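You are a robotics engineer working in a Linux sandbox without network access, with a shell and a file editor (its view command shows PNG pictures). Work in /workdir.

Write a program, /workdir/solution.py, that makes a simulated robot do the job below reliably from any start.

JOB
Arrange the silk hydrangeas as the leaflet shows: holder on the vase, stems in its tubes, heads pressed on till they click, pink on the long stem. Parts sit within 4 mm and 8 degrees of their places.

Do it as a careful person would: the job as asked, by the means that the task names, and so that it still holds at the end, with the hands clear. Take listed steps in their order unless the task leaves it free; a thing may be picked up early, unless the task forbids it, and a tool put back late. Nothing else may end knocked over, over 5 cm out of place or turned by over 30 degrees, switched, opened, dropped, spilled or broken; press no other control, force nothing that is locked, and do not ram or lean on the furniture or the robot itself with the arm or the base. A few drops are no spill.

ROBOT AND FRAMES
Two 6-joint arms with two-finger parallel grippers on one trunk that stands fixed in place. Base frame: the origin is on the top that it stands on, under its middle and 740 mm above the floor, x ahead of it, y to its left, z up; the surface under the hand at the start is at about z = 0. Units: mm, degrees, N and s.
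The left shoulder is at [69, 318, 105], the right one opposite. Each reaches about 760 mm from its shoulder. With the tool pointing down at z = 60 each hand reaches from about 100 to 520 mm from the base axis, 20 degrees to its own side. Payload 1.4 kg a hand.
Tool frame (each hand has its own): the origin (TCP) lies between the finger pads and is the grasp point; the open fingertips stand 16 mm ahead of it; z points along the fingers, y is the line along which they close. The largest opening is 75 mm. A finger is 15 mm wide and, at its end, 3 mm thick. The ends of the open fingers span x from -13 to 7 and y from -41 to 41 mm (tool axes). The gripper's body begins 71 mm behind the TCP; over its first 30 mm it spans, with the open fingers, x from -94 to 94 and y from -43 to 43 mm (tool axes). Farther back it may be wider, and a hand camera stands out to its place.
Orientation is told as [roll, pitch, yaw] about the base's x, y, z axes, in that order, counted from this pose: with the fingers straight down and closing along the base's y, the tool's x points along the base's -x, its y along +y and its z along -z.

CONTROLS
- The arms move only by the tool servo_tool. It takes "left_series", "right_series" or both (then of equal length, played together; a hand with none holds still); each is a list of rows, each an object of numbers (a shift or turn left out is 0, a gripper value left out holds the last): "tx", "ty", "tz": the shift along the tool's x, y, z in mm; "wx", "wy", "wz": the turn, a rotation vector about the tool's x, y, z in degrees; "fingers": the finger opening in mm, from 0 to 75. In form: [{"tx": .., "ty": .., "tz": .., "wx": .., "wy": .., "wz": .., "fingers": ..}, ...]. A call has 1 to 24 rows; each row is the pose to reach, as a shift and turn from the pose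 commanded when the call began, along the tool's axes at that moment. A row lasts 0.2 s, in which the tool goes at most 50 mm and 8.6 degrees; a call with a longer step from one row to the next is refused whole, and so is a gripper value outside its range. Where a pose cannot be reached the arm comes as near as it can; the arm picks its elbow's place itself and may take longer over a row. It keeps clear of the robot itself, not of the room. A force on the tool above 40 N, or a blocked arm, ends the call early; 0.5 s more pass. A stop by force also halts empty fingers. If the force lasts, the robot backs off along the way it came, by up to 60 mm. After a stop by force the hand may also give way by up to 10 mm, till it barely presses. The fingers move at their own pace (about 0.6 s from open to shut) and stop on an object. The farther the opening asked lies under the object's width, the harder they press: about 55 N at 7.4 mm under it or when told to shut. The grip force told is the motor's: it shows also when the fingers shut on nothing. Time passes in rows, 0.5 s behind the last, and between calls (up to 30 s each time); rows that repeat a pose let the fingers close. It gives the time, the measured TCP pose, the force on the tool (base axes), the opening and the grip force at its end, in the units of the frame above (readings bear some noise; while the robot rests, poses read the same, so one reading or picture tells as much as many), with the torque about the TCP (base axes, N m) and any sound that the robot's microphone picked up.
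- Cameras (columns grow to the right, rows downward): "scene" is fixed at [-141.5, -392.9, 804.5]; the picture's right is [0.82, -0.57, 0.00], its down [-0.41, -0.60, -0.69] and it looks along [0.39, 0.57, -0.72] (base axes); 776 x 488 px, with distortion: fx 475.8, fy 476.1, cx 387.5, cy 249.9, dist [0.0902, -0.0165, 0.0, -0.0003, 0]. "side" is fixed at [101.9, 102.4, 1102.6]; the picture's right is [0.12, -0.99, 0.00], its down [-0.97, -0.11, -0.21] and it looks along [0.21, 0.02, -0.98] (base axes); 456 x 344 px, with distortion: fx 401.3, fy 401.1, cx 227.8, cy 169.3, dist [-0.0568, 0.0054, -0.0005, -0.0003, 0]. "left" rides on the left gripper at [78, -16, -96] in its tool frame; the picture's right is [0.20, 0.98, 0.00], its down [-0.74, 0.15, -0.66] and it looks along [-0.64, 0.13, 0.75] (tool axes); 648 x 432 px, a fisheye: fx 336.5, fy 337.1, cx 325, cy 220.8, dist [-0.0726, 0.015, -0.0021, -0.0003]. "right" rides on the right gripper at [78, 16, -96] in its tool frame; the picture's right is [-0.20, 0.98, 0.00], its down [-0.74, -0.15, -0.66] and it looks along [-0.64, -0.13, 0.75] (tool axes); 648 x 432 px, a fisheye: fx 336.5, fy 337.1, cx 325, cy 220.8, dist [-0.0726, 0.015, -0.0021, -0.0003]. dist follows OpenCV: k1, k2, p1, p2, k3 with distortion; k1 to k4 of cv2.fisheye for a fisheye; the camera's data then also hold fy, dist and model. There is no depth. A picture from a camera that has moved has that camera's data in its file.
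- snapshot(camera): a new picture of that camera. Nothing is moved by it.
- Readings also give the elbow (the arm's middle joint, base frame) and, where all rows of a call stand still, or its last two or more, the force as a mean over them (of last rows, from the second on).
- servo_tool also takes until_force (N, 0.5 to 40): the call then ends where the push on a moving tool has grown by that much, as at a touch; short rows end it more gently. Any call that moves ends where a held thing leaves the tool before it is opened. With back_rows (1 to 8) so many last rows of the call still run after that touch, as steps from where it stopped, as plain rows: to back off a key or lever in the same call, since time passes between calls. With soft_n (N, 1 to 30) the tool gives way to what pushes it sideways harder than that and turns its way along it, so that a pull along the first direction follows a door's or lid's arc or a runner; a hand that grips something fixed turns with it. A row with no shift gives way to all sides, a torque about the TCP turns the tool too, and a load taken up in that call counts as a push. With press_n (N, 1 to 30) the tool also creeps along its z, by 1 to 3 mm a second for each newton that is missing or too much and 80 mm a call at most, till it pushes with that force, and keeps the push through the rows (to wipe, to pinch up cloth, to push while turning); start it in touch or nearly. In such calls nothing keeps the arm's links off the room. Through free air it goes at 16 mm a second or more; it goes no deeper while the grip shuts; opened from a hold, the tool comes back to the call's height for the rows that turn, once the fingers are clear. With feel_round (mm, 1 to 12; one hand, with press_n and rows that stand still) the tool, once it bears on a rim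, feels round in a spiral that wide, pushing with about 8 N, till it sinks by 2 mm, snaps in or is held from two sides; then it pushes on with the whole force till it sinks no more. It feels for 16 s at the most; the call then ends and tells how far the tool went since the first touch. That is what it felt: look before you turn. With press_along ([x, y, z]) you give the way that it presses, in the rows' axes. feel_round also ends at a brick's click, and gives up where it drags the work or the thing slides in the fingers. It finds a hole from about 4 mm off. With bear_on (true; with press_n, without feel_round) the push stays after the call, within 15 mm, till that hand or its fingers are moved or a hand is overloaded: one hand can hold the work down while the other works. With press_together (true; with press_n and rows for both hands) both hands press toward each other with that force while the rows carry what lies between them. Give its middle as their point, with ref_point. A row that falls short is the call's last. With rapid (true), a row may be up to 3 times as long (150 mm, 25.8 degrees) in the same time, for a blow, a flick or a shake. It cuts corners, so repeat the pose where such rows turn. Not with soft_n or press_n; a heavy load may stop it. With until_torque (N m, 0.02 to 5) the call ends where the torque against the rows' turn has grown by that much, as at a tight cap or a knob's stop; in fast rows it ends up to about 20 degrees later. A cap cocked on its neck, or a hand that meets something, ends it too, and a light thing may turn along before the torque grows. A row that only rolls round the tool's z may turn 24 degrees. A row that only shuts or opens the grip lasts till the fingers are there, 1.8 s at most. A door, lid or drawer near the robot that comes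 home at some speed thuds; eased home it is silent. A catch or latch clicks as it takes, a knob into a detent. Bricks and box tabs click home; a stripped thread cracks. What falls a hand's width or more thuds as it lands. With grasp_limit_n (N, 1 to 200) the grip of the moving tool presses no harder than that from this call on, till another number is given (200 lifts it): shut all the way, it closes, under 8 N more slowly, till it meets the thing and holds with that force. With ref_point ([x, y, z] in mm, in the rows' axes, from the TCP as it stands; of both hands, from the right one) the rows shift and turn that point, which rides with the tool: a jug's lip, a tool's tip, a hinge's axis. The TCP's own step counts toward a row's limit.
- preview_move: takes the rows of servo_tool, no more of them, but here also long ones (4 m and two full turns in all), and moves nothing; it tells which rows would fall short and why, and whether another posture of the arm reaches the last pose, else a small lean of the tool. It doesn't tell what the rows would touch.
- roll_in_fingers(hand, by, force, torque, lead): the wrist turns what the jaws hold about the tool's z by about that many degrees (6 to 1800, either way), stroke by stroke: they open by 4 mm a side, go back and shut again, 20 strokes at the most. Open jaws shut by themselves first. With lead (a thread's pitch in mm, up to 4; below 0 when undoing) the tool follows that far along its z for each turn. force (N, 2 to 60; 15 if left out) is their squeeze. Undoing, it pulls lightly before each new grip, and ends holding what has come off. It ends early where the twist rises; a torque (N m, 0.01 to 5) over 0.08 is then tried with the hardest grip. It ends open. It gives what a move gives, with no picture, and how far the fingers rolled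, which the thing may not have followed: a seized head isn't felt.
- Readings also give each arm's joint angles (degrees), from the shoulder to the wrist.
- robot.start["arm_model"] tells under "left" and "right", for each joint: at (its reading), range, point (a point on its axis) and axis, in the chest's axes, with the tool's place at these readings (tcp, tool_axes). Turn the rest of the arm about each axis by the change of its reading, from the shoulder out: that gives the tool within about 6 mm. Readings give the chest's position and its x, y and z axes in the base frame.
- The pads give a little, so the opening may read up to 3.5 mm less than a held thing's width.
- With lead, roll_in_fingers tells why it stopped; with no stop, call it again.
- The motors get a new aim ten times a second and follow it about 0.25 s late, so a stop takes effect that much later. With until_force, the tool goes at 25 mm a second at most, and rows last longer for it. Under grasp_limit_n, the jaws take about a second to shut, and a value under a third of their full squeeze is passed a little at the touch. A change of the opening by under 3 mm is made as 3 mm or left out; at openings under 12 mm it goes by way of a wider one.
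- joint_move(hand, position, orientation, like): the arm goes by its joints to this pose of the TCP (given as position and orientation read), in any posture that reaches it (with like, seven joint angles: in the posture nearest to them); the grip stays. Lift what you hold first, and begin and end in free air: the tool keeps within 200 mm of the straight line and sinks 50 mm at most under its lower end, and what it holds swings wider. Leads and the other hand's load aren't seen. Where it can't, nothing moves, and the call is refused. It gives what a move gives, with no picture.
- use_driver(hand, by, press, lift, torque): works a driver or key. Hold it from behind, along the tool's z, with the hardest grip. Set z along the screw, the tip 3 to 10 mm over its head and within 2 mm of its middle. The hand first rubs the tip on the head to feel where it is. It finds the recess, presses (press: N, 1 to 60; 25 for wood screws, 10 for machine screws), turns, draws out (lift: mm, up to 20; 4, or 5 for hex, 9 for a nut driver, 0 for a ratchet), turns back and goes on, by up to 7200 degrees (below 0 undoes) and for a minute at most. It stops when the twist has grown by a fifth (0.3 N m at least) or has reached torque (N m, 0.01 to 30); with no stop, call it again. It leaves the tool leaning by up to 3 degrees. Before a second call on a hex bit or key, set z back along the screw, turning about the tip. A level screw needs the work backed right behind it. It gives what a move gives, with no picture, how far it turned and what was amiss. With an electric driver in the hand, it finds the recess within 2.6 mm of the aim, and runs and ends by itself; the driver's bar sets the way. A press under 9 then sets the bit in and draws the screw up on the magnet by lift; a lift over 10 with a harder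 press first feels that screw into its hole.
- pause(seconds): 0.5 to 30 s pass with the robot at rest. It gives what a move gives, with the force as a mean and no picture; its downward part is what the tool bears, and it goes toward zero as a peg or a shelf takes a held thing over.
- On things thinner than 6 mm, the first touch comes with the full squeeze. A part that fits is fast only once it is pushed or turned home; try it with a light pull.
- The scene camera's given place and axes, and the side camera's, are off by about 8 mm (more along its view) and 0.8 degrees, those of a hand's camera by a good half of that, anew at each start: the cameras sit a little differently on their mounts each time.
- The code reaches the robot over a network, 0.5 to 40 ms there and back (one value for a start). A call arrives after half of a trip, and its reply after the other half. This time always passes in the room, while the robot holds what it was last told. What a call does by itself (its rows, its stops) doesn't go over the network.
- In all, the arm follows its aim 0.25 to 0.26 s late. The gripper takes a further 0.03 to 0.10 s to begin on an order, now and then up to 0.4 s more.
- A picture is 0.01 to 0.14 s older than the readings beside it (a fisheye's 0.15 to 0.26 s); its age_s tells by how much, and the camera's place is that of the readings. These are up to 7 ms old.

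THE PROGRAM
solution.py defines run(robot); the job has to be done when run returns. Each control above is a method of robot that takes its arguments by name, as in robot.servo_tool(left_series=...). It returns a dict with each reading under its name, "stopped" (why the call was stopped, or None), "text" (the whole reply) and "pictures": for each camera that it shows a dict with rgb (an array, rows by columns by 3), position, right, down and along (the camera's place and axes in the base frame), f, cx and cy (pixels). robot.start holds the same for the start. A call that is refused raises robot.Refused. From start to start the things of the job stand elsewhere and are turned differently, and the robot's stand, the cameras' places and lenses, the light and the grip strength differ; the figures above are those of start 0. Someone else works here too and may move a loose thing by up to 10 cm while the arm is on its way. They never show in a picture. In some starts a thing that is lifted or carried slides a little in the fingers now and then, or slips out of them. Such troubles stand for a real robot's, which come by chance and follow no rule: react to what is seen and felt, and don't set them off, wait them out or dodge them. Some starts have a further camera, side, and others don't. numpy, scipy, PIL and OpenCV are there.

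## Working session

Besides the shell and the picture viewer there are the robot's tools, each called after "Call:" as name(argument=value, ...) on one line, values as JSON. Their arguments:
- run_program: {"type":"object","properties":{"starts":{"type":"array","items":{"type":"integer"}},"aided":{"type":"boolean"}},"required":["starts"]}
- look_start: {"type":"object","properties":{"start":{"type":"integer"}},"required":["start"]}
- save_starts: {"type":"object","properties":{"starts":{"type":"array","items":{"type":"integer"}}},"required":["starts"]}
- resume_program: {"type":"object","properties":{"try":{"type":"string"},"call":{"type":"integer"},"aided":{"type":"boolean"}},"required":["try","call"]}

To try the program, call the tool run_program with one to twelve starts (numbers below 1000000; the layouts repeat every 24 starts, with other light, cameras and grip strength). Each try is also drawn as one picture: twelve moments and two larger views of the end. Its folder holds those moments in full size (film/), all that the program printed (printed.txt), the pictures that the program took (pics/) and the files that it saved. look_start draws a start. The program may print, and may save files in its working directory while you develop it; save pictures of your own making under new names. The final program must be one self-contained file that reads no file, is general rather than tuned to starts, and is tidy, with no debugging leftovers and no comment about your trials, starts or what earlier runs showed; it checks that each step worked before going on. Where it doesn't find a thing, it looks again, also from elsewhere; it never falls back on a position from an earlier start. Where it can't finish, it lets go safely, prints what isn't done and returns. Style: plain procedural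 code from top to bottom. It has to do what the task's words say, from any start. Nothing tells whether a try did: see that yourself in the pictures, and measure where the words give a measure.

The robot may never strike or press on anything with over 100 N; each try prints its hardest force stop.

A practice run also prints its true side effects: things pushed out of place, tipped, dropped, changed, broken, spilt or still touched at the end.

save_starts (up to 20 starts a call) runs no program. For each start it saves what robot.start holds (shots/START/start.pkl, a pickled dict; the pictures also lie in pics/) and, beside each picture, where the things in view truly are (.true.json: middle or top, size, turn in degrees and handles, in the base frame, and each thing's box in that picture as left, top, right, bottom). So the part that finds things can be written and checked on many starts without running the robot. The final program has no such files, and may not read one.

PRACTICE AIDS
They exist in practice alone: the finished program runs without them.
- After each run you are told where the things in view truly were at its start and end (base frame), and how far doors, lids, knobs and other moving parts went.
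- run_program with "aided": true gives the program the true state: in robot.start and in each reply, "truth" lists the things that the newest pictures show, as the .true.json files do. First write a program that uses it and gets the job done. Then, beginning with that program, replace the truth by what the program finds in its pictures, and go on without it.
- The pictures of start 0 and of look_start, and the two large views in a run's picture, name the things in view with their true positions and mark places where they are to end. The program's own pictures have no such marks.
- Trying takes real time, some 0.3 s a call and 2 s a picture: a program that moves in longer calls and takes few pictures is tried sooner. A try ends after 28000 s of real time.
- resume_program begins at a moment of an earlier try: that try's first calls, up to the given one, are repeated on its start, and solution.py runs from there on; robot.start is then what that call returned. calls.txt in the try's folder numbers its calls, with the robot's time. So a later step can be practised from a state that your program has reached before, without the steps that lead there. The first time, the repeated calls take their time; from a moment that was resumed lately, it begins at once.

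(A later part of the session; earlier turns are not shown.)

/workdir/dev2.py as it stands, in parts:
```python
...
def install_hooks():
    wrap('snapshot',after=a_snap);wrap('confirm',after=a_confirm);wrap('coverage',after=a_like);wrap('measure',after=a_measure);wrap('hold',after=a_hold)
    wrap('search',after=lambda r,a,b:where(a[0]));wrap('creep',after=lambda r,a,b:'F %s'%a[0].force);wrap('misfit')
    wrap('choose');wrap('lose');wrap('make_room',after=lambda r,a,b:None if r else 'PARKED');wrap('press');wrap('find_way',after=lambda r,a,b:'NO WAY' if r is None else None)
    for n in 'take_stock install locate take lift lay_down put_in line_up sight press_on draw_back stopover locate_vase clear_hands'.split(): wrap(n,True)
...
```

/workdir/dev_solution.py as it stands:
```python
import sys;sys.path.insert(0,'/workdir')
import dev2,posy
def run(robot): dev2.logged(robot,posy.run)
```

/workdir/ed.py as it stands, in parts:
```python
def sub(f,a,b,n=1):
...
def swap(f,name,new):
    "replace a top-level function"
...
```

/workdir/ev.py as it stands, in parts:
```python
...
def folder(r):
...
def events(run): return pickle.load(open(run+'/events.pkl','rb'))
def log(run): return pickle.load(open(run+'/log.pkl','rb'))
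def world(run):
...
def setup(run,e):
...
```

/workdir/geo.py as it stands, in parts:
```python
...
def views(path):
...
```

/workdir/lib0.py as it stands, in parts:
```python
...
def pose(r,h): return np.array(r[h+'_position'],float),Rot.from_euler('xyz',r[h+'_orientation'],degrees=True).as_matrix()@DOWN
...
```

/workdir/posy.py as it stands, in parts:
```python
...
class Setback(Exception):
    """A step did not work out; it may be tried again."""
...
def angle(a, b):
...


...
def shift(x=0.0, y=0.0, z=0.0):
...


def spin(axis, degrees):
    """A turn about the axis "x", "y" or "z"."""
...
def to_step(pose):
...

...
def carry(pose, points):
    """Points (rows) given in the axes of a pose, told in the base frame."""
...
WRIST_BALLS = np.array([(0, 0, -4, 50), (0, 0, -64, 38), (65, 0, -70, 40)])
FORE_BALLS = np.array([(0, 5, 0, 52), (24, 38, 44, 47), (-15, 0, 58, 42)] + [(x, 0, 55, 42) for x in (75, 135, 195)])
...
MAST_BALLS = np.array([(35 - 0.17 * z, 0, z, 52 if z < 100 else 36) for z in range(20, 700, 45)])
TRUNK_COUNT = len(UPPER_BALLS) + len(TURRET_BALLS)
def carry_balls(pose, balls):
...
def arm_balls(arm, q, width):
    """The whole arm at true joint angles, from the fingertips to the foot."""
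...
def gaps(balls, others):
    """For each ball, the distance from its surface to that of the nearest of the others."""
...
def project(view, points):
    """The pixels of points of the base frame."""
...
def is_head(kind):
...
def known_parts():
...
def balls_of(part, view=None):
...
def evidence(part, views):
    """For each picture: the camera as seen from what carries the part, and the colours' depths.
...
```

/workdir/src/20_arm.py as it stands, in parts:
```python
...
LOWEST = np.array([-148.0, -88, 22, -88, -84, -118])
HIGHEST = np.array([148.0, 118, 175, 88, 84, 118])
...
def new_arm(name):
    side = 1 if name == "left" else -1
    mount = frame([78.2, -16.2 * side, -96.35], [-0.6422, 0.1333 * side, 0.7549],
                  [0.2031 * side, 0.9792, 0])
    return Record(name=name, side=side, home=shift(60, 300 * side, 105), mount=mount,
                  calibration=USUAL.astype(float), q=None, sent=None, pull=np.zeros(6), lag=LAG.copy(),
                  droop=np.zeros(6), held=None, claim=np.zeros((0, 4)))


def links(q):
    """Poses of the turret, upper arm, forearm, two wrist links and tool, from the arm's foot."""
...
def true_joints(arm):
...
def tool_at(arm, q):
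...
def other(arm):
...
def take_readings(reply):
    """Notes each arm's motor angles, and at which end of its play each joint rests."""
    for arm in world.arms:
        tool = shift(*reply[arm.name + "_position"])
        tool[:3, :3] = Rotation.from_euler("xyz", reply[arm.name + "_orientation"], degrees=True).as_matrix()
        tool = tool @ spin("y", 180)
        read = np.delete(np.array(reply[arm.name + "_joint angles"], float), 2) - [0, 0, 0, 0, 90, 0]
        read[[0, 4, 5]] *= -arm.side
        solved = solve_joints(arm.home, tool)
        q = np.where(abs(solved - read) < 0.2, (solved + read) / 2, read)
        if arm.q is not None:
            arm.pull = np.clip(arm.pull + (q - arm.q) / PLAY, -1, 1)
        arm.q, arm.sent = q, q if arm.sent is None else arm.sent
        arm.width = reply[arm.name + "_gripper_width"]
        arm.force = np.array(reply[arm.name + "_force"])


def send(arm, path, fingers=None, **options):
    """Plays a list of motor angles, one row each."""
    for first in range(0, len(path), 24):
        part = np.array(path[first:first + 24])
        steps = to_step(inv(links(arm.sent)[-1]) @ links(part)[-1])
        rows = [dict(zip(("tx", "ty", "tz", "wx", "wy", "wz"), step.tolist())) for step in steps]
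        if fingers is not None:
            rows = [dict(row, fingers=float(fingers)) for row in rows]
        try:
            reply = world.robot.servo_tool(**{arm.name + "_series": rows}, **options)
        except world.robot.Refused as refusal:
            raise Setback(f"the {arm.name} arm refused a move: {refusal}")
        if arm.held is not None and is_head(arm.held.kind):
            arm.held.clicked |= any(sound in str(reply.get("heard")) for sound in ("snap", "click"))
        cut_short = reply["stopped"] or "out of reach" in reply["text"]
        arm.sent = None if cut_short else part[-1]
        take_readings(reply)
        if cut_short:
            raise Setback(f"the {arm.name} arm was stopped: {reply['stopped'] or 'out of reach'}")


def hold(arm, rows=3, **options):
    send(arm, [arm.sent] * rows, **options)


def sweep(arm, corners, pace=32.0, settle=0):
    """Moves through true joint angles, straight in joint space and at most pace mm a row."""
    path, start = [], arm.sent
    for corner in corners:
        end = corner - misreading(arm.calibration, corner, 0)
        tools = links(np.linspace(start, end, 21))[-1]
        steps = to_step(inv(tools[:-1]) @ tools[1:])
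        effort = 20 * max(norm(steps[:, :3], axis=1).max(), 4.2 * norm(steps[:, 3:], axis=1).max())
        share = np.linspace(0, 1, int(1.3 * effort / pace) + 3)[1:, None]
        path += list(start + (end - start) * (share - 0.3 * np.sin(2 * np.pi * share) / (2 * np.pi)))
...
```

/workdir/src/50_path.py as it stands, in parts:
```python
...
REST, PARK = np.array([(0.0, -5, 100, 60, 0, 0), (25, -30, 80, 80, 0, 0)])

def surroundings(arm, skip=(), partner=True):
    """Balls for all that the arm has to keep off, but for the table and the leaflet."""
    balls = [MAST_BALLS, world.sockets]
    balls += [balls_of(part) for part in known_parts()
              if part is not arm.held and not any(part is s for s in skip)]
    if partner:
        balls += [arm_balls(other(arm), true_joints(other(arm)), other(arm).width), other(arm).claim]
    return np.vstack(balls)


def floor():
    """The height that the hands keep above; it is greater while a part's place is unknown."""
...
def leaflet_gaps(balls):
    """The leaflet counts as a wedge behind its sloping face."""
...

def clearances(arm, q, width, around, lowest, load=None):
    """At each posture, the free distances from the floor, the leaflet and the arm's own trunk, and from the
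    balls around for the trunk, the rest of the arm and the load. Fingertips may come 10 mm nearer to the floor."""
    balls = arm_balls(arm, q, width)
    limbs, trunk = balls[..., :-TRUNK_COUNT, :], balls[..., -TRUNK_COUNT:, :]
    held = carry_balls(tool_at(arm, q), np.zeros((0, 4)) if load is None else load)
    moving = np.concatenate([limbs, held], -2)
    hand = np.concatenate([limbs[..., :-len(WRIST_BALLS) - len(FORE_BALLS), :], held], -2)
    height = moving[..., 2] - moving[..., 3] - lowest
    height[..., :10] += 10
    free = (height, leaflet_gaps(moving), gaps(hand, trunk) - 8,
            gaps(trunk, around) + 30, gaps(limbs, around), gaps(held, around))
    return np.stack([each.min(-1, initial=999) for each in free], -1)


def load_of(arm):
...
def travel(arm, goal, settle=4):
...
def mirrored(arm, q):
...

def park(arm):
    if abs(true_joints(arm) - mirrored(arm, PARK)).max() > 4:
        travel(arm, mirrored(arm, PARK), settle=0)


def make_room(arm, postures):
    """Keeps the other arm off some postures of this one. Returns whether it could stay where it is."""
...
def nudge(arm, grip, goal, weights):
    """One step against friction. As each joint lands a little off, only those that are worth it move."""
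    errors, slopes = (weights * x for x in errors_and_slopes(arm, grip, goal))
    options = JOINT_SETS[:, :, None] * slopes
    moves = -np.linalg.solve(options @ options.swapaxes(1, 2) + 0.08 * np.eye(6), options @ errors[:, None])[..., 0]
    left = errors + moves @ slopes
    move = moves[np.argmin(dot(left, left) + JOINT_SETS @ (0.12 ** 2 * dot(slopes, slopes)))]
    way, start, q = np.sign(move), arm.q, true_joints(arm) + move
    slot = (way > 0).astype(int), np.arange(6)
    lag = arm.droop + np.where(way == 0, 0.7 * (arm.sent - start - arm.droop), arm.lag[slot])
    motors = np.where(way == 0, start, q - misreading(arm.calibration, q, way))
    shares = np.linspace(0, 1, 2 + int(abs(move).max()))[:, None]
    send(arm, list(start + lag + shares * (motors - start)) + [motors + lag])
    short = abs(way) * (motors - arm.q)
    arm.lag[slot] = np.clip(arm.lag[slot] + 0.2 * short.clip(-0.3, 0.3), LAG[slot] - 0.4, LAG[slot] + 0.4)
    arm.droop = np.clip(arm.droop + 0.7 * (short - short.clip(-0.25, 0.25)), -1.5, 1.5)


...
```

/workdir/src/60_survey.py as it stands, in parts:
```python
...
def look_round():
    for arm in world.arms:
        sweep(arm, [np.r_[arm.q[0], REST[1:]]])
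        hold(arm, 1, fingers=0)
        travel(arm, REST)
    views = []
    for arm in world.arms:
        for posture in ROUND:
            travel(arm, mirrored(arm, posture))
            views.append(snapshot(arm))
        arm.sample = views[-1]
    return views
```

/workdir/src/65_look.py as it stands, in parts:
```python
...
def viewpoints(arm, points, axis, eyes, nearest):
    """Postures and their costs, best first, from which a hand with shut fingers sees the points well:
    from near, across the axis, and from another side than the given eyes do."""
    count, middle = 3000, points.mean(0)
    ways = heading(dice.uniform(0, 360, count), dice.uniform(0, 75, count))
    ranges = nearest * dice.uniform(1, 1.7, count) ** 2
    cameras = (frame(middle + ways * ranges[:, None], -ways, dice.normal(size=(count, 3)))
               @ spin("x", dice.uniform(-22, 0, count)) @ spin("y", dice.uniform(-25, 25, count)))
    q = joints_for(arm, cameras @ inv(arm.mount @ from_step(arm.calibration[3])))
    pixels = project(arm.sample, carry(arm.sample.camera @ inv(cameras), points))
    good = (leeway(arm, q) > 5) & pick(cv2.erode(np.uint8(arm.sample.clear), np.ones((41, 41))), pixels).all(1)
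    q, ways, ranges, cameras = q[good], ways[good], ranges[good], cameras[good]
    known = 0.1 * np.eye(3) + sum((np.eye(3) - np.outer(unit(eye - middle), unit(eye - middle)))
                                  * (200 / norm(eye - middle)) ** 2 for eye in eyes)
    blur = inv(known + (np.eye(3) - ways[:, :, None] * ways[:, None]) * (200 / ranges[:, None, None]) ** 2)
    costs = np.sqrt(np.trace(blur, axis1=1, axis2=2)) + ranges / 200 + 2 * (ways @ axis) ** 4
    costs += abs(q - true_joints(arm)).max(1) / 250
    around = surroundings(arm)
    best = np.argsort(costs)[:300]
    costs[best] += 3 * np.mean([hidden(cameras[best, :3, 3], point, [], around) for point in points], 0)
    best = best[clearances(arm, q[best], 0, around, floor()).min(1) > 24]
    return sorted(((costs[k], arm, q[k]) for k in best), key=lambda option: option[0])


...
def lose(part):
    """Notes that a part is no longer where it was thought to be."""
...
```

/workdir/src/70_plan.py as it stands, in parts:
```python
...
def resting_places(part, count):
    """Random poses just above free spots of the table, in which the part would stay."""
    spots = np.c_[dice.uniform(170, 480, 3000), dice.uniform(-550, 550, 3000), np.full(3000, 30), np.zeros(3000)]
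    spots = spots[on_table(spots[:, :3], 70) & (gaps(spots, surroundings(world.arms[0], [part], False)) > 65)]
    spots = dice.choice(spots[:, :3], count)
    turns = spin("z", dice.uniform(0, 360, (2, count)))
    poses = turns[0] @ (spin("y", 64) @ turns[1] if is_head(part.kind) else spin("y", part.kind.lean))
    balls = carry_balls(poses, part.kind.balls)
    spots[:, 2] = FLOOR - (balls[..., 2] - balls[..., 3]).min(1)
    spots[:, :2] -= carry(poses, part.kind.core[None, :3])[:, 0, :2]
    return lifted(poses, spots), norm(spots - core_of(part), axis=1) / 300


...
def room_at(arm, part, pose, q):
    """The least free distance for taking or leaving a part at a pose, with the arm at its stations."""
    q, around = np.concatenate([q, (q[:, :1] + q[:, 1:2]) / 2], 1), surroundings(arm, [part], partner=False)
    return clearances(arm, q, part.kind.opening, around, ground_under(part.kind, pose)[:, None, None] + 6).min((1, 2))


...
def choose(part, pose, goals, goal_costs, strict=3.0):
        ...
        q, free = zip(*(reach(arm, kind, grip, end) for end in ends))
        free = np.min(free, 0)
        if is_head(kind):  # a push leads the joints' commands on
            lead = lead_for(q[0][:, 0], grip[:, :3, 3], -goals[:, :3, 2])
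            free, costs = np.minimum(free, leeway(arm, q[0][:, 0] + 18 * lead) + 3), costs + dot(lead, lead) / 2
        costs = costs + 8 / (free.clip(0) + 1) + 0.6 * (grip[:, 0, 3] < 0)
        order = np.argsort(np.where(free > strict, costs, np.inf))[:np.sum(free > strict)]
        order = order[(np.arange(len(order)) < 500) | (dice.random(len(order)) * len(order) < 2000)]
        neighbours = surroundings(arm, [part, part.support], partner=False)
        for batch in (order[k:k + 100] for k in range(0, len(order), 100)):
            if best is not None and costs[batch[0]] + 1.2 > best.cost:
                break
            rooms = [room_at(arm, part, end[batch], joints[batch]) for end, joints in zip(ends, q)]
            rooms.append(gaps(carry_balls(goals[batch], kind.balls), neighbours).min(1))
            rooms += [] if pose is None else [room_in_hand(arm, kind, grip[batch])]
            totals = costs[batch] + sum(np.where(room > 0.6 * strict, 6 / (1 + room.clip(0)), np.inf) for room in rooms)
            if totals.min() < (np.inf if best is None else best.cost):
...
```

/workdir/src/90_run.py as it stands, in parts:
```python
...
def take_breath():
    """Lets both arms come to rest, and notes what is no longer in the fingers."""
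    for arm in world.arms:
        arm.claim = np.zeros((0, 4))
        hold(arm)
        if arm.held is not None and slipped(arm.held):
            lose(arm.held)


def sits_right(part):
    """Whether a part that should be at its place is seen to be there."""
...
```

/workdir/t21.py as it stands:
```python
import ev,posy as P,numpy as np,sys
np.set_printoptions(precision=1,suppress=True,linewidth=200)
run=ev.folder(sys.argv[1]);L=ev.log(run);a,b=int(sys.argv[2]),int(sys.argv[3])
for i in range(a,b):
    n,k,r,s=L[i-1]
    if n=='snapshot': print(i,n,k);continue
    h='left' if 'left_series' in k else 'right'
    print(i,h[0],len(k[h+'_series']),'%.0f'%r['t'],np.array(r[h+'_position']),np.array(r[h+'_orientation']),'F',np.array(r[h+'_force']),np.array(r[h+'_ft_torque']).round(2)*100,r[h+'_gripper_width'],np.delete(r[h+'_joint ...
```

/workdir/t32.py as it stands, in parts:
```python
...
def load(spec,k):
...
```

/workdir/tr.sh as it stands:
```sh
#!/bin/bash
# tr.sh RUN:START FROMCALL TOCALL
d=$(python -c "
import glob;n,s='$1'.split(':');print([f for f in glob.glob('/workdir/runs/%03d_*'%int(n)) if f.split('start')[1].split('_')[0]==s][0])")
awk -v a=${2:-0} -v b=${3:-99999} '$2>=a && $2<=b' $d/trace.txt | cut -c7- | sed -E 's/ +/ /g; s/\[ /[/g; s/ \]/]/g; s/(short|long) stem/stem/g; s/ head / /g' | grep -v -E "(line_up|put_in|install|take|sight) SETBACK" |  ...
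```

```bash
cd /workdir; cp dev_solution.py solution.py; cat > t34.py <<'E'
"true and estimated turn of the stems in their tubes over time"
import ev,posy as P,numpy as np,sys,os
wrap=lambda a,m=360:(a+m/2)%m-m/2
for spec in sys.argv[1:]:
    run=ev.folder(spec);L=ev.log(run);E=ev.events(run);first=int(open(run+'/first.txt').read()) if os.path.exists(run+'/first.txt') else 0
    H=None;series={};true={}
    for i,(n,k,r,s) in enumerate(L):
        for t in r.get('truth') or []:
            if t['name']=='stem holder' and t['centre'][2]>90 and t['tilt']<3: H=t
        for t in r.get('truth') or []:
            if 'flower' in t['name'] and H and 125<t['centre'][2]<200 and np.hypot(*(np.array(t['centre'])-H['centre'])[:2])<75:
                d=np.array(t['centre'])-H['centre'];k3=int(round(np.degrees(np.arctan2(d[1],d[0]))/120))%3
                v=(int(wrap(t['yaw']-H['yaw']-90,120)),int(t['tilt']),int(t['centre'][2]));true[(first+i+1,k3)]=v
                S=series.setdefault(k3,[])
                if not S or S[-1][1][0]!=v[0] or abs(S[-1][1][2]-v[2])>3: S.append((first+i+1,v))
    est={}
    for e in E:
        if e['name']!='measure': continue
        T=e['views'][-1]['poses']
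        for p in e['parts']:
            if p>=5:
                rel=[np.linalg.inv(T[1]@tube)@T[p] for tube in P.TUBES];R=min(rel,key=lambda R:np.hypot(*R[:2,3]))
                d=P.carry(T[p],np.array([[20,0,50.]]))[0]-T[1][:3,3];k3=int(round(np.degrees(np.arctan2(d[1],d[0]))/120))%3
                if (e['call'],k3) in true: est.setdefault(k3,[]).append('%d:%+.0f'%(e['call'],np.degrees(np.arctan2(R[1,0],R[0,0]))-true[(e['call'],k3)][0]))
    print(spec,'checkpoints',[(l.split()[1],l.split()[-1]) for l in open(run+'/trace.txt') if ' checkpoint ' in l])
    for k in sorted(series): print('  ',k,' '.join('%d:%+d/%d/%d'%(c,*v) for c,v in series[k]));print('      err',' '.join(est.get(k,[])))
E
python t34.py 22:15 22:9 22:5 22:8
```

```text
22:15 checkpoints [('107', '1'), ('183', '5'), ('338', '6'), ('466', '7'), ('551', '5'), ('557', '6'), ('563', '7'), ('569', '2'), ('670', '3'), ('769', '4')]
   0 217:-35/16/194 223:-37/17/194 224:-38/18/188 229:-39/18/188 233:-38/18/189 236:-38/19/182 238:-39/19/181 240:-39/19/175 241:-39/20/171 243:-38/19/168 245:-38/19/162 249:-39/19/164 250:-33/20/152 282:-32/20/152 283:-32/19/160 284:-31/19/162 285:-31/18/169 286:-32/18/173 287:-32/18/179 288:-32/18/184 289:-32/18/190 290:-32/18/196 293:-3/20/195 300:-2/20/189 301:+0/19/186 317:+0/19/180 319:+0/19/174 321:+0/19/167 323:+1/19/163 324:+1/19/159 326:+2/20/151 536:+3/20/151 642:+4/20/151 647:+3/20/151 723:+4/20/151 734:+3/20/151 735:+4/20/151 739:+5/20/151 845:+4/20/151
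      err 222:+1 232:+0 262:+1 299:-3 310:-4 338:-2 557:+1 609:-2 620:-2 628:-4 649:-1 670:-5
   1 503:+9/16/190 508:+10/16/189 512:+9/16/174 513:+8/18/168 524:+7/17/169 528:+8/18/166 529:+7/17/161 531:+8/18/159 532:+7/18/156 534:+6/18/152 536:+8/18/146 537:+7/18/143 539:+5/20/133 734:+4/20/134 737:+6/20/134 738:+5/20/134 842:+7/19/134 843:+10/20/134 844:+9/20/133
      err 510:-3 521:-3 551:-1 569:-11 807:-4 818:-4 841:-3 861:-4
   2 415:+4/17/188 417:+3/17/189 423:+3/17/180 424:+2/18/176 425:+1/18/164 427:+0/18/164 435:+2/18/170 441:+2/18/163 443:+2/19/159 444:+2/19/155 445:+3/19/153 446:+1/19/152 448:+1/20/145 454:+3/20/133 652:+4/20/133 734:+3/21/133 735:+2/21/133 737:+3/21/133 738:+2/21/133 739:+1/20/133
      err 422:+2 434:-2 466:-5 563:-1 704:-4 713:-6 731:-5 752:-4 769:+3
22:9 checkpoints [('135', '1'), ('200', '7'), ('354', '5'), ('434', '6'), ('607', '7'), ('614', '5'), ('620', '6'), ('626', '2'), ('707', '3'), ('810', '4')]
   0 246:-18/17/194 248:-19/17/194 252:-19/19/185 253:-19/18/192 254:-18/18/186 258:-18/18/181 260:-18/19/175 261:-18/19/171 264:+37/20/152 297:+35/21/152 300:+34/20/169 302:+32/20/177 303:+32/19/183 304:+31/19/189 305:+31/20/193 306:+30/20/198 308:+0/17/187 314:+2/18/187 329:+2/18/182 331:+3/18/178 332:+2/18/177 334:+3/19/169 336:+4/19/163 337:+5/18/159 342:+4/20/151 503:+5/20/151 545:+4/21/151 546:+5/20/151 547:+4/20/151 588:+5/20/151 797:+4/20/151 798:+5/20/151 875:+4/20/151
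      err 250:+122 275:-7 313:-2 323:-2 354:-4 614:-4 664:-5 671:-5 688:-4 707:-2
   1 387:-1/17/187 395:+0/15/174 396:+2/17/169 397:+3/18/168 408:+2/18/168 409:+3/18/168 413:+3/17/163 415:+4/17/155 418:+6/17/149 420:+6/17/145 421:+7/17/143 423:+4/20/133 497:+5/20/133 499:+4/20/133 503:+5/20/133 545:+4/20/134 546:+5/20/134 547:+4/20/133 588:+5/20/133 794:+4/22/132 797:+3/22/132 798:+4/20/133
      err 394:-5 405:-8 434:+1 620:+0 748:-3 756:-1 766:+1 776:-1 789:-0 810:-1
   2 467:+48/16/190 476:+47/17/183 477:+47/17/176 478:+46/18/170 480:+45/18/167 489:+47/17/170 494:+47/17/166 497:+46/18/160 500:+46/18/156 502:+47/17/151 503:+46/17/146 504:+47/17/148 506:+47/17/142 511:+39/20/135 545:+38/20/135 547:+38/20/145 548:+38/20/151 549:+38/20/158 550:+37/20/163 551:+38/20/169 552:+38/20/174 554:+38/20/184 556:+3/19/188 563:+3/19/183 564:+3/18/173 567:+3/18/169 568:+2/18/168 569:+3/18/168 584:+3/17/162 586:+3/17/157 588:+4/17/151 590:+4/17/145 595:+2/20/134 690:+3/20/133 796:+1/20/134 797:+0/20/134 875:+1/20/133 879:-1/20/134 880:-2/20/133 884:-1/22/132
      err 475:-4 487:-8 524:-5 562:-4 574:-1 607:-4 626:-0 848:-1 857:-2 878:-2 897:+3
22:5 checkpoints [('106', '1'), ('186', '5'), ('545', '6'), ('630', '7')]
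   0 219:+1/16/191 225:+0/18/188 227:-1/18/189 232:-1/18/185 236:+0/19/185 242:+0/19/181 243:+0/20/177 246:-1/20/170 247:-1/20/166 248:+0/19/167 249:+0/19/162 254:-1/19/159 255:-1/20/151 290:+0/20/151 291:+0/20/156 292:+0/19/163 293:+0/19/167 294:+1/19/172 295:+1/19/178 296:+2/18/183 297:+2/18/192 298:+1/19/196 301:+0/18/195 308:-2/19/187 310:-1/18/187 323:-1/19/183 325:-1/20/179 326:-1/20/175 327:-2/20/171 329:-2/20/166 330:-3/20/163 333:-4/19/162 334:-3/19/161 338:-4/20/151 370:-3/21/151 371:-4/21/153 372:-6/21/157 373:-4/20/166 374:-2/20/173 375:-1/20/178 376:+0/20/183 377:+0/20/187 378:+1/19/197 381:+9/19/192 388:+8/19/190 389:+7/19/186 399:+6/19/186 403:+6/19/182 405:+6/20/176 407:+5/18/178 408:+6/18/178 419:+6/19/184 421:+6/18/193 424:+5/18/194 429:+4/18/195 436:+4/19/187 437:+4/19/183 447:+3/18/185 449:+2/18/185 450:+2/18/181 452:+2/18/177 454:+2/18/171 456:+1/19/169 458:+1/19/162 459:+1/19/158 464:-1/20/151 494:-3/20/151 495:-1/19/158 496:-2/19/162 497:-4/18/170 499:-5/18/185 500:-5/19/178 501:-6/18/189 503:-5/18/196 506:+0/17/196 513:+2/18/184 520:+2/17/189 521:+2/18/185 523:+2/19/179 524:+2/18/186 525:+2/18/180 526:+3/18/180 527:+3/18/175 529:+3/18/171 530:+4/19/165 531:+5/19/164 532:+5/19/160 533:+5/20/151 607:+4/20/151 608:+5/20/151 611:+4/20/151 612:+5/20/151 613:+4/20/151 696:+12/20/151
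      err 224:-1 235:-2 268:-5 307:-0 317:+1 349:-6 387:-6 397:-5 435:-6 446:-4 476:-6 512:+0 518:-3 545:-2
   1 582:+11/18/175 583:+10/18/174 589:+9/18/173 590:+6/19/170 591:+5/18/170 601:+4/17/170 603:+5/18/164 604:+4/18/164 605:+4/18/160 607:+3/19/157 608:+2/18/152 611:+1/19/144 612:+2/18/145 613:+3/19/142 618:-1/20/133 696:+5/20/133
      err 588:-4 599:-2 630:-1
22:8 checkpoints [('110', '1'), ('190', '5'), ('269', '6'), ('633', '7'), ('815', '5'), ('823', '6'), ('934', '7'), ('940', '2'), ('1064', '3'), ('1152', '4')]
   0 225:+1/18/197 234:+1/18/192 235:+1/18/185 247:+1/19/181 248:+2/19/177 250:+2/20/171 252:+2/19/166 253:+1/19/164 255:+2/18/159 256:+3/20/151 610:+4/20/151 611:+3/20/151 613:+4/20/151 693:+5/21/150 697:+4/21/150 698:+5/20/151 700:+4/20/151 702:+5/20/151 703:+4/20/151 756:+5/20/151 757:+4/20/151 852:+5/20/151 853:+4/20/151 855:+5/20/151 900:+4/20/151 901:+5/20/151 916:+4/20/151 1045:+5/19/152 1051:+4/22/150 1136:+5/20/151 1139:+4/20/151
      err 233:-3 240:-4 269:-3 823:-2 986:-4 995:-3 1013:-3 1023:-3 1044:-2 1064:-1
   1 576:+5/16/190 584:+5/16/179 585:+3/17/172 586:+2/17/173 587:+2/17/166 588:+2/18/176 589:+2/17/166 594:+2/17/174 595:+2/16/164 596:+2/17/175 597:+3/17/166 598:+3/18/172 604:+3/17/166 605:+3/18/172 606:+4/17/165 607:+3/18/172 608:+4/17/165 610:+4/17/160 611:+3/17/157 613:+2/18/152 615:+2/17/147 616:+1/16/143 619:+0/16/148 620:+1/16/145 621:-2/20/133 693:-1/20/134 697:-2/20/134 702:-1/20/133 703:-2/20/133 852:-2/19/142 853:-1/18/150 854:-1/18/156 855:+1/18/162 856:+2/18/164 857:+2/17/173 858:+2/17/177 859:+3/17/178 860:+3/17/183 862:-1/17/188 863:-2/17/188 866:-3/16/187 869:-2/17/180 870:-3/18/168 878:-3/18/172 882:-2/19/169 883:-3/19/169 885:-2/19/167 886:-3/18/170 892:-3/19/166 899:-4/19/159 900:-4/20/153 901:-3/19/157 902:-4/19/155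 905:-4/20/149 911:-5/20/145 916:-4/19/137 918:-3/19/138 919:-4/18/141 920:-3/18/141 921:-2/20/133 1052:-3/20/133 1134:-2/22/132 1136:-1/22/132 1138:-2/22/132 1139:-3/22/133 1229:-4/20/133 1234:-3/20/133
      err 583:+0 593:-3 603:-2 633:-1 830:-5 868:-1 880:-3 891:-0 934:-2 1106:-1 1116:-2 1132:-0 1152:-5
   2 666:+31/15/194 674:+31/15/183 675:+30/15/176 677:+29/15/176 691:+30/16/173 692:+30/16/168 693:+31/16/168 697:+30/15/168 698:+32/16/160 701:+33/16/155 704:+32/16/155 706:+32/16/151 709:-42/20/135 757:-41/20/145 758:-42/20/150 759:-42/20/157 760:-41/21/163 762:-41/20/170 763:-41/20/175 764:-41/21/181 766:+2/18/188 772:+2/17/183 773:+2/17/176 774:+2/17/169 783:+3/17/169 784:+4/17/169 792:+4/16/161 794:+4/16/156 796:+4/16/152 798:+5/16/148 804:+3/20/133 852:+4/20/133 853:+3/20/133 855:+4/20/133 900:+3/20/133 901:+4/20/133 916:+3/20/133 919:+4/20/133 1050:+5/20/134 1051:+4/20/134 1052:+3/20/133 1133:+4/20/134 1139:+3/20/134 1212:+4/21/133 1214:+3/20/133 1215:+4/20/133 1217:+3/20/133 1218:+4/20/133 1227:+3/21/133 1236:+4/20/133
      err 673:-124 684:-123 739:-1 771:-1 782:-7 815:-7 940:-6 1186:-2 1197:-3 1226:-1 1248:-2
```

```bash
cd /workdir; python - <<'E'
import ev
L=ev.log(ev.folder('22:5'));last=None
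for i in range(612,700):
    n,k,r,s=L[i-1]
    v=[(t['name'][:6],t['centre'],t['yaw']) for t in r.get('truth') or [] if t['centre'][2]>90 and t['name']!='leaflet']
    if v and v!=last: print(i,n,list(k)[0],v);last=v
E
for c in 686 687 688 689 690 691 692 694 695; do echo $c $(python t26.py 22:5 $c 2>/dev/null| grep -o 'gap.*' | sort -k2 -n | head -1); done; ./tr.sh 22:5 240 545 | grep -E "take <|creep left 3|SETBACK|misfit" | cut -c1-140
```

```text
612 servo_tool right_series [('stem h', [373.0, -54.0, 97.0], 31.0), ('long f', [428.0, -52.0, 151.0], 6.0), ('short ', [348.0, -10.0, 145.0], 123.0)]
613 servo_tool right_series [('stem h', [373.0, -54.0, 97.0], 30.0), ('long f', [427.0, -53.0, 151.0], 4.0), ('short ', [348.0, -10.0, 142.0], 123.0)]
614 servo_tool right_series [('stem h', [373.0, -54.0, 97.0], 30.0), ('long f', [427.0, -53.0, 151.0], 4.0), ('short ', [348.0, -10.0, 143.0], 123.0)]
618 servo_tool right_series [('stem h', [373.0, -54.0, 97.0], 30.0), ('long f', [427.0, -53.0, 151.0], 4.0), ('short ', [350.0, -12.0, 133.0], 119.0)]
696 servo_tool right_series [('stem h', [373.0, -54.0, 97.0], 33.0), ('long f', [427.0, -48.0, 151.0], 15.0), ('short ', [345.0, -14.0, 133.0], 128.0)]
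686 gap 24 part 7 ball 66
687 gap 24 part 7 ball 66
688
689 gap 25 part 7 ball 66
690
691 gap 27 part 7 ball 66
692
694
695 gap 26 part 7 ball 66
 254 creep left 3 0.90 -> [0.5 0.5 -0.3 -0.1 1.5 -2.4] F [1.5 -1.3 1.] 
 263 misfit <stem 5> -> [0.7 7.7 1.5 2.4] 
 268 misfit <stem 5> -> [1. 0.5 3.6 6.2] 
 272 take <stem 5> plan(left cost 1.5 grip [59.9 -0. 27.3 -31.4 -106.9 21.8])
 337 creep left 3 0.90 -> [-0.8 -0.5 1. 0.4 2.3 -2.] F [1.3 -1.3 1.6] 
 344 misfit <stem 5> -> [0.9 9. 2.3 2.] 
 349 misfit <stem 5> -> [0.7 0.7 2.8 9.8] 
 354 take <stem 5> plan(left cost 1.5 grip [62.6 -0. 13.7 -33.3 -94.6 28.6])
 416 creep left 3 0.90 -> [0.2 -1.8 18.4 0. 0.7 0.7] F [3. -1.7 4.4] 
 463 creep left 3 0.90 -> [0.2 -0.4 -0.2 -0.1 1. -2.5] F [0. -0.5 1.9] 
 471 misfit <stem 5> -> [0.5 7.8 1. 2.5] 
 476 misfit <stem 5> -> [1.2 1. 3.3 7.3] 
 480 take <stem 5> plan(right cost 1.6 grip [61.8 0. 10.4 9.8 -95.5 -8.8])
 540 misfit <stem 5> -> [0.2 7.9 1.3 0.5] 
 545 misfit <stem 5> -> [1.2 0.1 3.6 2.9] 
```

```bash
cd /workdir; python t26.py 22:5 696; python t21.py 22:5 693 698 | cut -c1-200
```

```text
[ 18.5  -2.1 112.8  49.6 -52.  -97.9] [346.7 -91.9 146.6] gap 19 part 1 ball 3
[ 20.4  -0.9 111.   48.6 -50.  -96.3] [351.8 -83.1 147.4] gap 13 part 1 ball 2
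[ 22.6   0.5 109.1  47.5 -47.7 -94.5] [357.3 -72.7 148.4] gap 10 part 1 ball 2
[ 25.    2.  106.9  46.3 -45.2 -92.5] [363.1 -60.2 150. ] gap 14 part 1 ball 2
[ 27.7   3.7 104.4  44.9 -42.4 -90.2] [369.  -45.2 152.2] gap 16 part 6 ball 0
[ 30.7   5.5 101.7  43.3 -39.2 -87.6] [374.6 -27.6 155.2] gap 11 part 6 ball 10
[ 34.    7.5  98.8  41.7 -35.9 -84.9] [379.3  -7.6 158.9] gap 5 part 6 ball 16
[ 37.3   9.6  95.8  40.  -32.4 -82.1] [382.7  14.3 163.5] gap 6 part 6 ball 24
[ 40.7  11.7  92.8  38.3 -28.9 -79.3] [384.3  37.2 168.6] gap 13 part 6 ball 34
[ 43.9  13.7  89.9  36.7 -25.5 -76.6] [384.   60.1 174.1] gap 3 part 5 ball 51
[ 46.9  15.6  87.2  35.1 -22.4 -74.1] [381.9  82.1 179.7] gap -12 part 5 ball 51
[ 49.6  17.3  84.7  33.7 -19.6 -71.8] [378.4 102.4 185. ] gap -1 part 5 ball 51
[ 52.1  18.8  82.5  32.5 -17.  -69.8] [374.  120.6 190.1] gap 17 part 5 ball 51
[ 54.2  20.1  80.6  31.4 -14.8 -68. ] [369.  136.7 194.7] gap 33 part 6 ball 51
[ 56.2  21.3  78.8  30.4 -12.8 -66.3] [363.7 151.3 199. ] gap 34 part 6 ball 51
[ 58.   22.4  77.2  29.5 -10.9 -64.8] [357.9 164.9 203.1] gap 38 part 6 ball 51
[ 59.5  23.5  76.7  29.  -10.  -63.7] [349.6 174.3 197.6] gap 38 part 6 ball 51
[ 61.1  24.6  76.2  28.6  -9.  -62.5] [340.2 184.3 191.7] gap 42 part 6 ball 51
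[ 62.9  25.9  75.7  28.   -8.  -61.2] [329.  195.3 184.8] gap 49 part 6 ball 51
[ 65.   27.4  75.1  27.4  -6.8 -59.6] [315.6 207.6 176.8] gap 60 part 6 ball 51
[ 67.3  29.   74.4  26.7  -5.4 -57.9] [299.7 220.9 167.7] gap 68 part 6 ball 51
[ 69.9  30.8  73.6  25.9  -3.9 -56. ] [281.4 234.6 157.7] gap 82 part 6 ball 51
[ 72.6  32.7  72.8  25.1  -2.3 -54. ] [261.3 248.1 147. ] gap 99 part 6 ball 51
[ 75.2  34.6  72.   24.3  -0.7 -52.1] [240.3 260.6 136.1] gap 118 part 6 ball 51
[250.3, 251.7, 137.0] [-2.1, -8.4, -1.2]
693 l 19 1268 [187.6 310.7  91.4] [19.4 -0.5 48.8] F [2.2 1.1 1.8] [-8.  3. -4.] 0.0 [ -1.9 -11.6 125.2  80.5 103.5  48.7]
694 snapshot {'camera': 'left'}
695 l 14 1275 [203.9 350.8 188.9] [ -6.3 -33.6  28.7] F [ 0.6 -2.  -4.2] [ -3. -10.   1.] 0.0 [-24.9 -45.  120.2  70.9  85.8   3.2]
696 r 24 1281 [250.3 251.7 137. ] [-42.2 -26.  140. ] F [-2.1 -8.4 -1.2] [-14.   0.   7.] 0.0 [ 74.2  34.   71.6  26.2  88.8 -55.1]
697 r 10 1282 [179.3 288.3 103.6] [-41.1 -26.9 139.8] F [-0.1 -9.4 -1.2] [-11.   3.   9.] 0.0 [ 82.8  40.5  68.   23.9  94.2 -48.6]
```

```bash
cd /workdir; python - <<'E'
from ed import *
sub('20_arm.py','''droop=np.zeros(6), held=None, claim=np.zeros((0, 4)))''','''droop=np.zeros(6), adrift=True, held=None, claim=np.zeros((0, 4)))''')
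sub('20_arm.py','''    for arm in world.arms:
        tool = shift(*reply[arm.name + "_position"])''','''    world.readings = reply
    for arm in world.arms:
        tool = shift(*reply[arm.name + "_position"])''')
sub('20_arm.py','''        arm.width = reply[arm.name + "_gripper_width"]
        arm.force = np.array(reply[arm.name + "_force"])
''','''        arm.width = reply[arm.name + "_gripper_width"]
''')
swap('20_arm.py','send','''def send(arm, path, fingers=None, **options):
    """Plays a list of motor angles, one row each."""
    for first in range(0, len(path), 24):
        part = np.array(path[first:first + 24])
        steps = to_step(inv(links(arm.sent)[-1]) @ links(part)[-1])
        rows = [dict(zip(("tx", "ty", "tz", "wx", "wy", "wz"), step.tolist())) for step in steps]
        series = {arm.name + "_series": rows if fingers is None else [dict(row, fingers=fingers) for row in rows]}
        try:
            if np.any(part != arm.sent) and "fall short" in world.robot.preview_move(**series)["text"]:
                raise Setback(f"the {arm.name} arm cannot go that way")
            reply = world.robot.servo_tool(**series, **options)
        except world.robot.Refused as refusal:
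            raise Setback(f"the {arm.name} arm refused a move: {refusal}")
        if arm.held is not None and is_head(arm.held.kind):
            arm.held.clicked |= any(sound in str(reply.get("heard")) for sound in ("snap", "click"))
        cut_short = reply["stopped"] or "out of reach" in reply["text"]
        arm.sent = None if cut_short else part[-1]
        take_readings(reply)
        if cut_short:
            arm.adrift = True
            raise Setback(f"the {arm.name} arm was stopped: {reply['stopped'] or 'out of reach'}")


def reset_command(arm):
    """Rows count from the last command, which is unknown after a stop. A move to the pose read makes it known."""
    position, orientation, like = (world.readings[f"{arm.name}_{name}"]
                                   for name in ("position", "orientation", "joint angles"))
    try:
        reply = world.robot.joint_move(hand=arm.name, position=position, orientation=orientation, like=like)
    except world.robot.Refused:
        return
    arm.sent, arm.adrift = arm.q, False
    take_readings(reply)
''')
swap('50_path.py','surroundings','''def surroundings(arm, skip=(), parked=False):
    """A set of balls for each thing that the arm has to keep off, but for the table and the leaflet.

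    The other arm counts where it is and where it is about to go, or else as parked.
    """
    idle = other(arm)
    partner = arm_balls(idle, mirrored(idle, PARK) if parked else true_joints(idle), idle.width)
    things = [partner + [0, 0, 0, 5], idle.claim, MAST_BALLS + [0, 0, 0, 10], world.sockets]
    return things + [balls_of(part) for part in known_parts()
                     if part is not arm.held and not any(part is s for s in skip)]
''')
swap('50_path.py','clearances','''def clearances(arm, q, width, around, lowest, load=None):
    """At each posture, the free distances from the floor, the leaflet and the arm's own trunk, and from each thing
    around for the trunk, the rest of the arm and the load. Fingertips may come 10 mm nearer to the floor."""
    balls = arm_balls(arm, q, width)
    limbs, trunk = balls[..., :-TRUNK_COUNT, :], balls[..., -TRUNK_COUNT:, :]
    held = carry_balls(tool_at(arm, q), np.zeros((0, 4)) if load is None else load)
    moving = np.concatenate([limbs, held], -2)
    hand = np.concatenate([limbs[..., :-len(WRIST_BALLS) - len(FORE_BALLS), :], held], -2)
    height = moving[..., 2] - moving[..., 3] - lowest
    height[..., :10] += 10
    free = [height, leaflet_gaps(moving), gaps(hand, trunk) - 8]
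    for thing in around:
        free += [gaps(trunk, thing) + 30, gaps(limbs, thing), gaps(held, thing)]
    return np.stack([each.min(-1, initial=999) for each in free], -1)
''')
swap('50_path.py','park','''def park(arm):
    if abs(true_joints(arm) - mirrored(arm, PARK)).max() > 4:
        travel(arm, mirrored(arm, PARK), settle=0)
    if arm.adrift:
        reset_command(arm)
''')
sub('50_path.py','''    send(arm, list(start + lag + shares * (motors - start)) + [motors + lag])''','''    send(arm, np.clip(np.vstack([start + shares * (motors - start), motors]) + lag, LOWEST, HIGHEST))''')
sub('60_survey.py','''        travel(arm, REST)
    views''','''        travel(arm, REST)
        reset_command(arm)
    views''')
sub('65_look.py','point, [], around)','point, [], np.vstack(around))')
sub('70_plan.py','''gaps(spots, surroundings(world.arms[0], [part], False)) > 65''','''gaps(spots, np.vstack(surroundings(world.arms[0], [part])[2:])) > 65''')
sub('70_plan.py','surroundings(arm, [part], partner=False)','surroundings(arm, [part], parked=True)')
sub('70_plan.py','neighbours = surroundings(arm, [part, part.support], partner=False)','neighbours = np.vstack(surroundings(arm, [part, part.support], parked=True))')
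sub('90_run.py','''            lose(arm.held)
''','''            lose(arm.held)
        if arm.adrift:
            park(arm)
''')
E
sed -i "s/after=lambda r,a,b:'F %s'%a\[0\].force/after=lambda r,a,b:'F %s'%np.array(W.readings[a[0].name+'_force'])/" dev2.py
grep -n "force" src/*.py | head; python build.py
cat > t35.py <<'E'
"collect views of stems in tubes with the true turn"
import ev,posy as P,numpy as np,sys,os,pickle,cv2
wrap=lambda a,m=360:(a+m/2)%m-m/2
out=[]
for spec in sys.argv[1:]:
    run=ev.folder(spec);L=ev.log(run);E=ev.events(run);ev.world(run)
    for e in E:
        if e['name']!='measure' or max(e['parts'])<5 or not e['truth']: continue
        H=[t for t in e['truth'] if t['name']=='stem holder'];p=max(e['parts']);T=e['views'][-1]['poses']
        if not H: continue
        H=H[0];R,tube=min(((np.linalg.inv(T[1]@tube)@T[p],tube) for tube in P.TUBES),key=lambda R:np.hypot(*R[0][:2,3]))
        if abs(np.degrees(np.arctan2(R[1,0],R[0,0])))>25: continue
        d=P.carry(T[p],np.array([[20,0,50.]]))[0]-T[1][:3,3]
        S=[t for t in e['truth'] if 'flower' in t['name'] and t['centre'][2]>125 and P.angle(d*[1,1,0],(np.array(t['centre'])-H['centre'])*[1,1,0])<30]
        if len(S)!=1: continue
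        true=wrap(S[0]['yaw']-H['yaw']-90,120)
        tubeaz=np.degrees(np.arctan2(*(T[1]@tube)[1::-1,0]));turns=np.arange(-30,30,.1);X=T[p]@P.spin('z',turns)
        fix=turns[np.argmin(abs(wrap(np.degrees(np.arctan2(X[:,1,0],X[:,0,0]))-tubeaz-true)))]
        parts,V=ev.setup(run,e);stem=P.world.parts[p];pics=P.evidence(stem,V);views=[]
        for pic,v in zip(pics,V):
            pic.camera=np.linalg.inv(stem.pose@P.spin('z',fix))@pic.camera
            c=P.project(pic,np.array([20,0,45.]));h=int(70*pic.focal[0]/np.linalg.norm(pic.camera[:3,3]-[20,0,45]))+5;x0,y0=np.clip(c-h,0,[640,425]).astype(int)
            views.append(P.Record(camera=pic.camera,lens=pic.lens,focal=pic.focal,centre=pic.centre-[x0,y0],depths=pic.depths[y0:y0+2*h,x0:x0+2*h,:1].copy(),rgb=v.rgb[y0:y0+2*h,x0:x0+2*h].copy()))
        out.append(P.Record(spec=spec,call=e['call'],kind=stem.kind.name,fix=fix,views=views,held=stem.arm is not None,head=min(e['parts'])>1))
pickle.dump(out,open('tmp/leaves.pkl','wb'));print(len(out),np.mean([o.fix for o in out]),np.std([o.fix for o in out]))
E
python t35.py 22:3 22:4 22:5 22:8 22:9 22:13 22:15
```

```text
src/20_arm.py:56:    """What forces put on each joint, in N m. Each load names its link, a point in that link's axes and a force."""
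src/20_arm.py:61:    for link, point, force in loads:
src/20_arm.py:64:            torques[..., j] += dot(np.cross(point - places[j], force), axes[j]) / 1000
src/50_path.py:173:    for force in range(3, FIRMEST + 1, 3):
src/50_path.py:174:        before, resting = resting, min(force, 9)
src/50_path.py:175:        loads = np.r_[before:force:1.5, force, force, force:resting:-3, resting]
src/50_path.py:178:        if arm.held.clicked or norm(off[:2]) > 8 or off[2] > 9 + 0.5 * force:
163 2.493251533742793 2.2914385556942904
```

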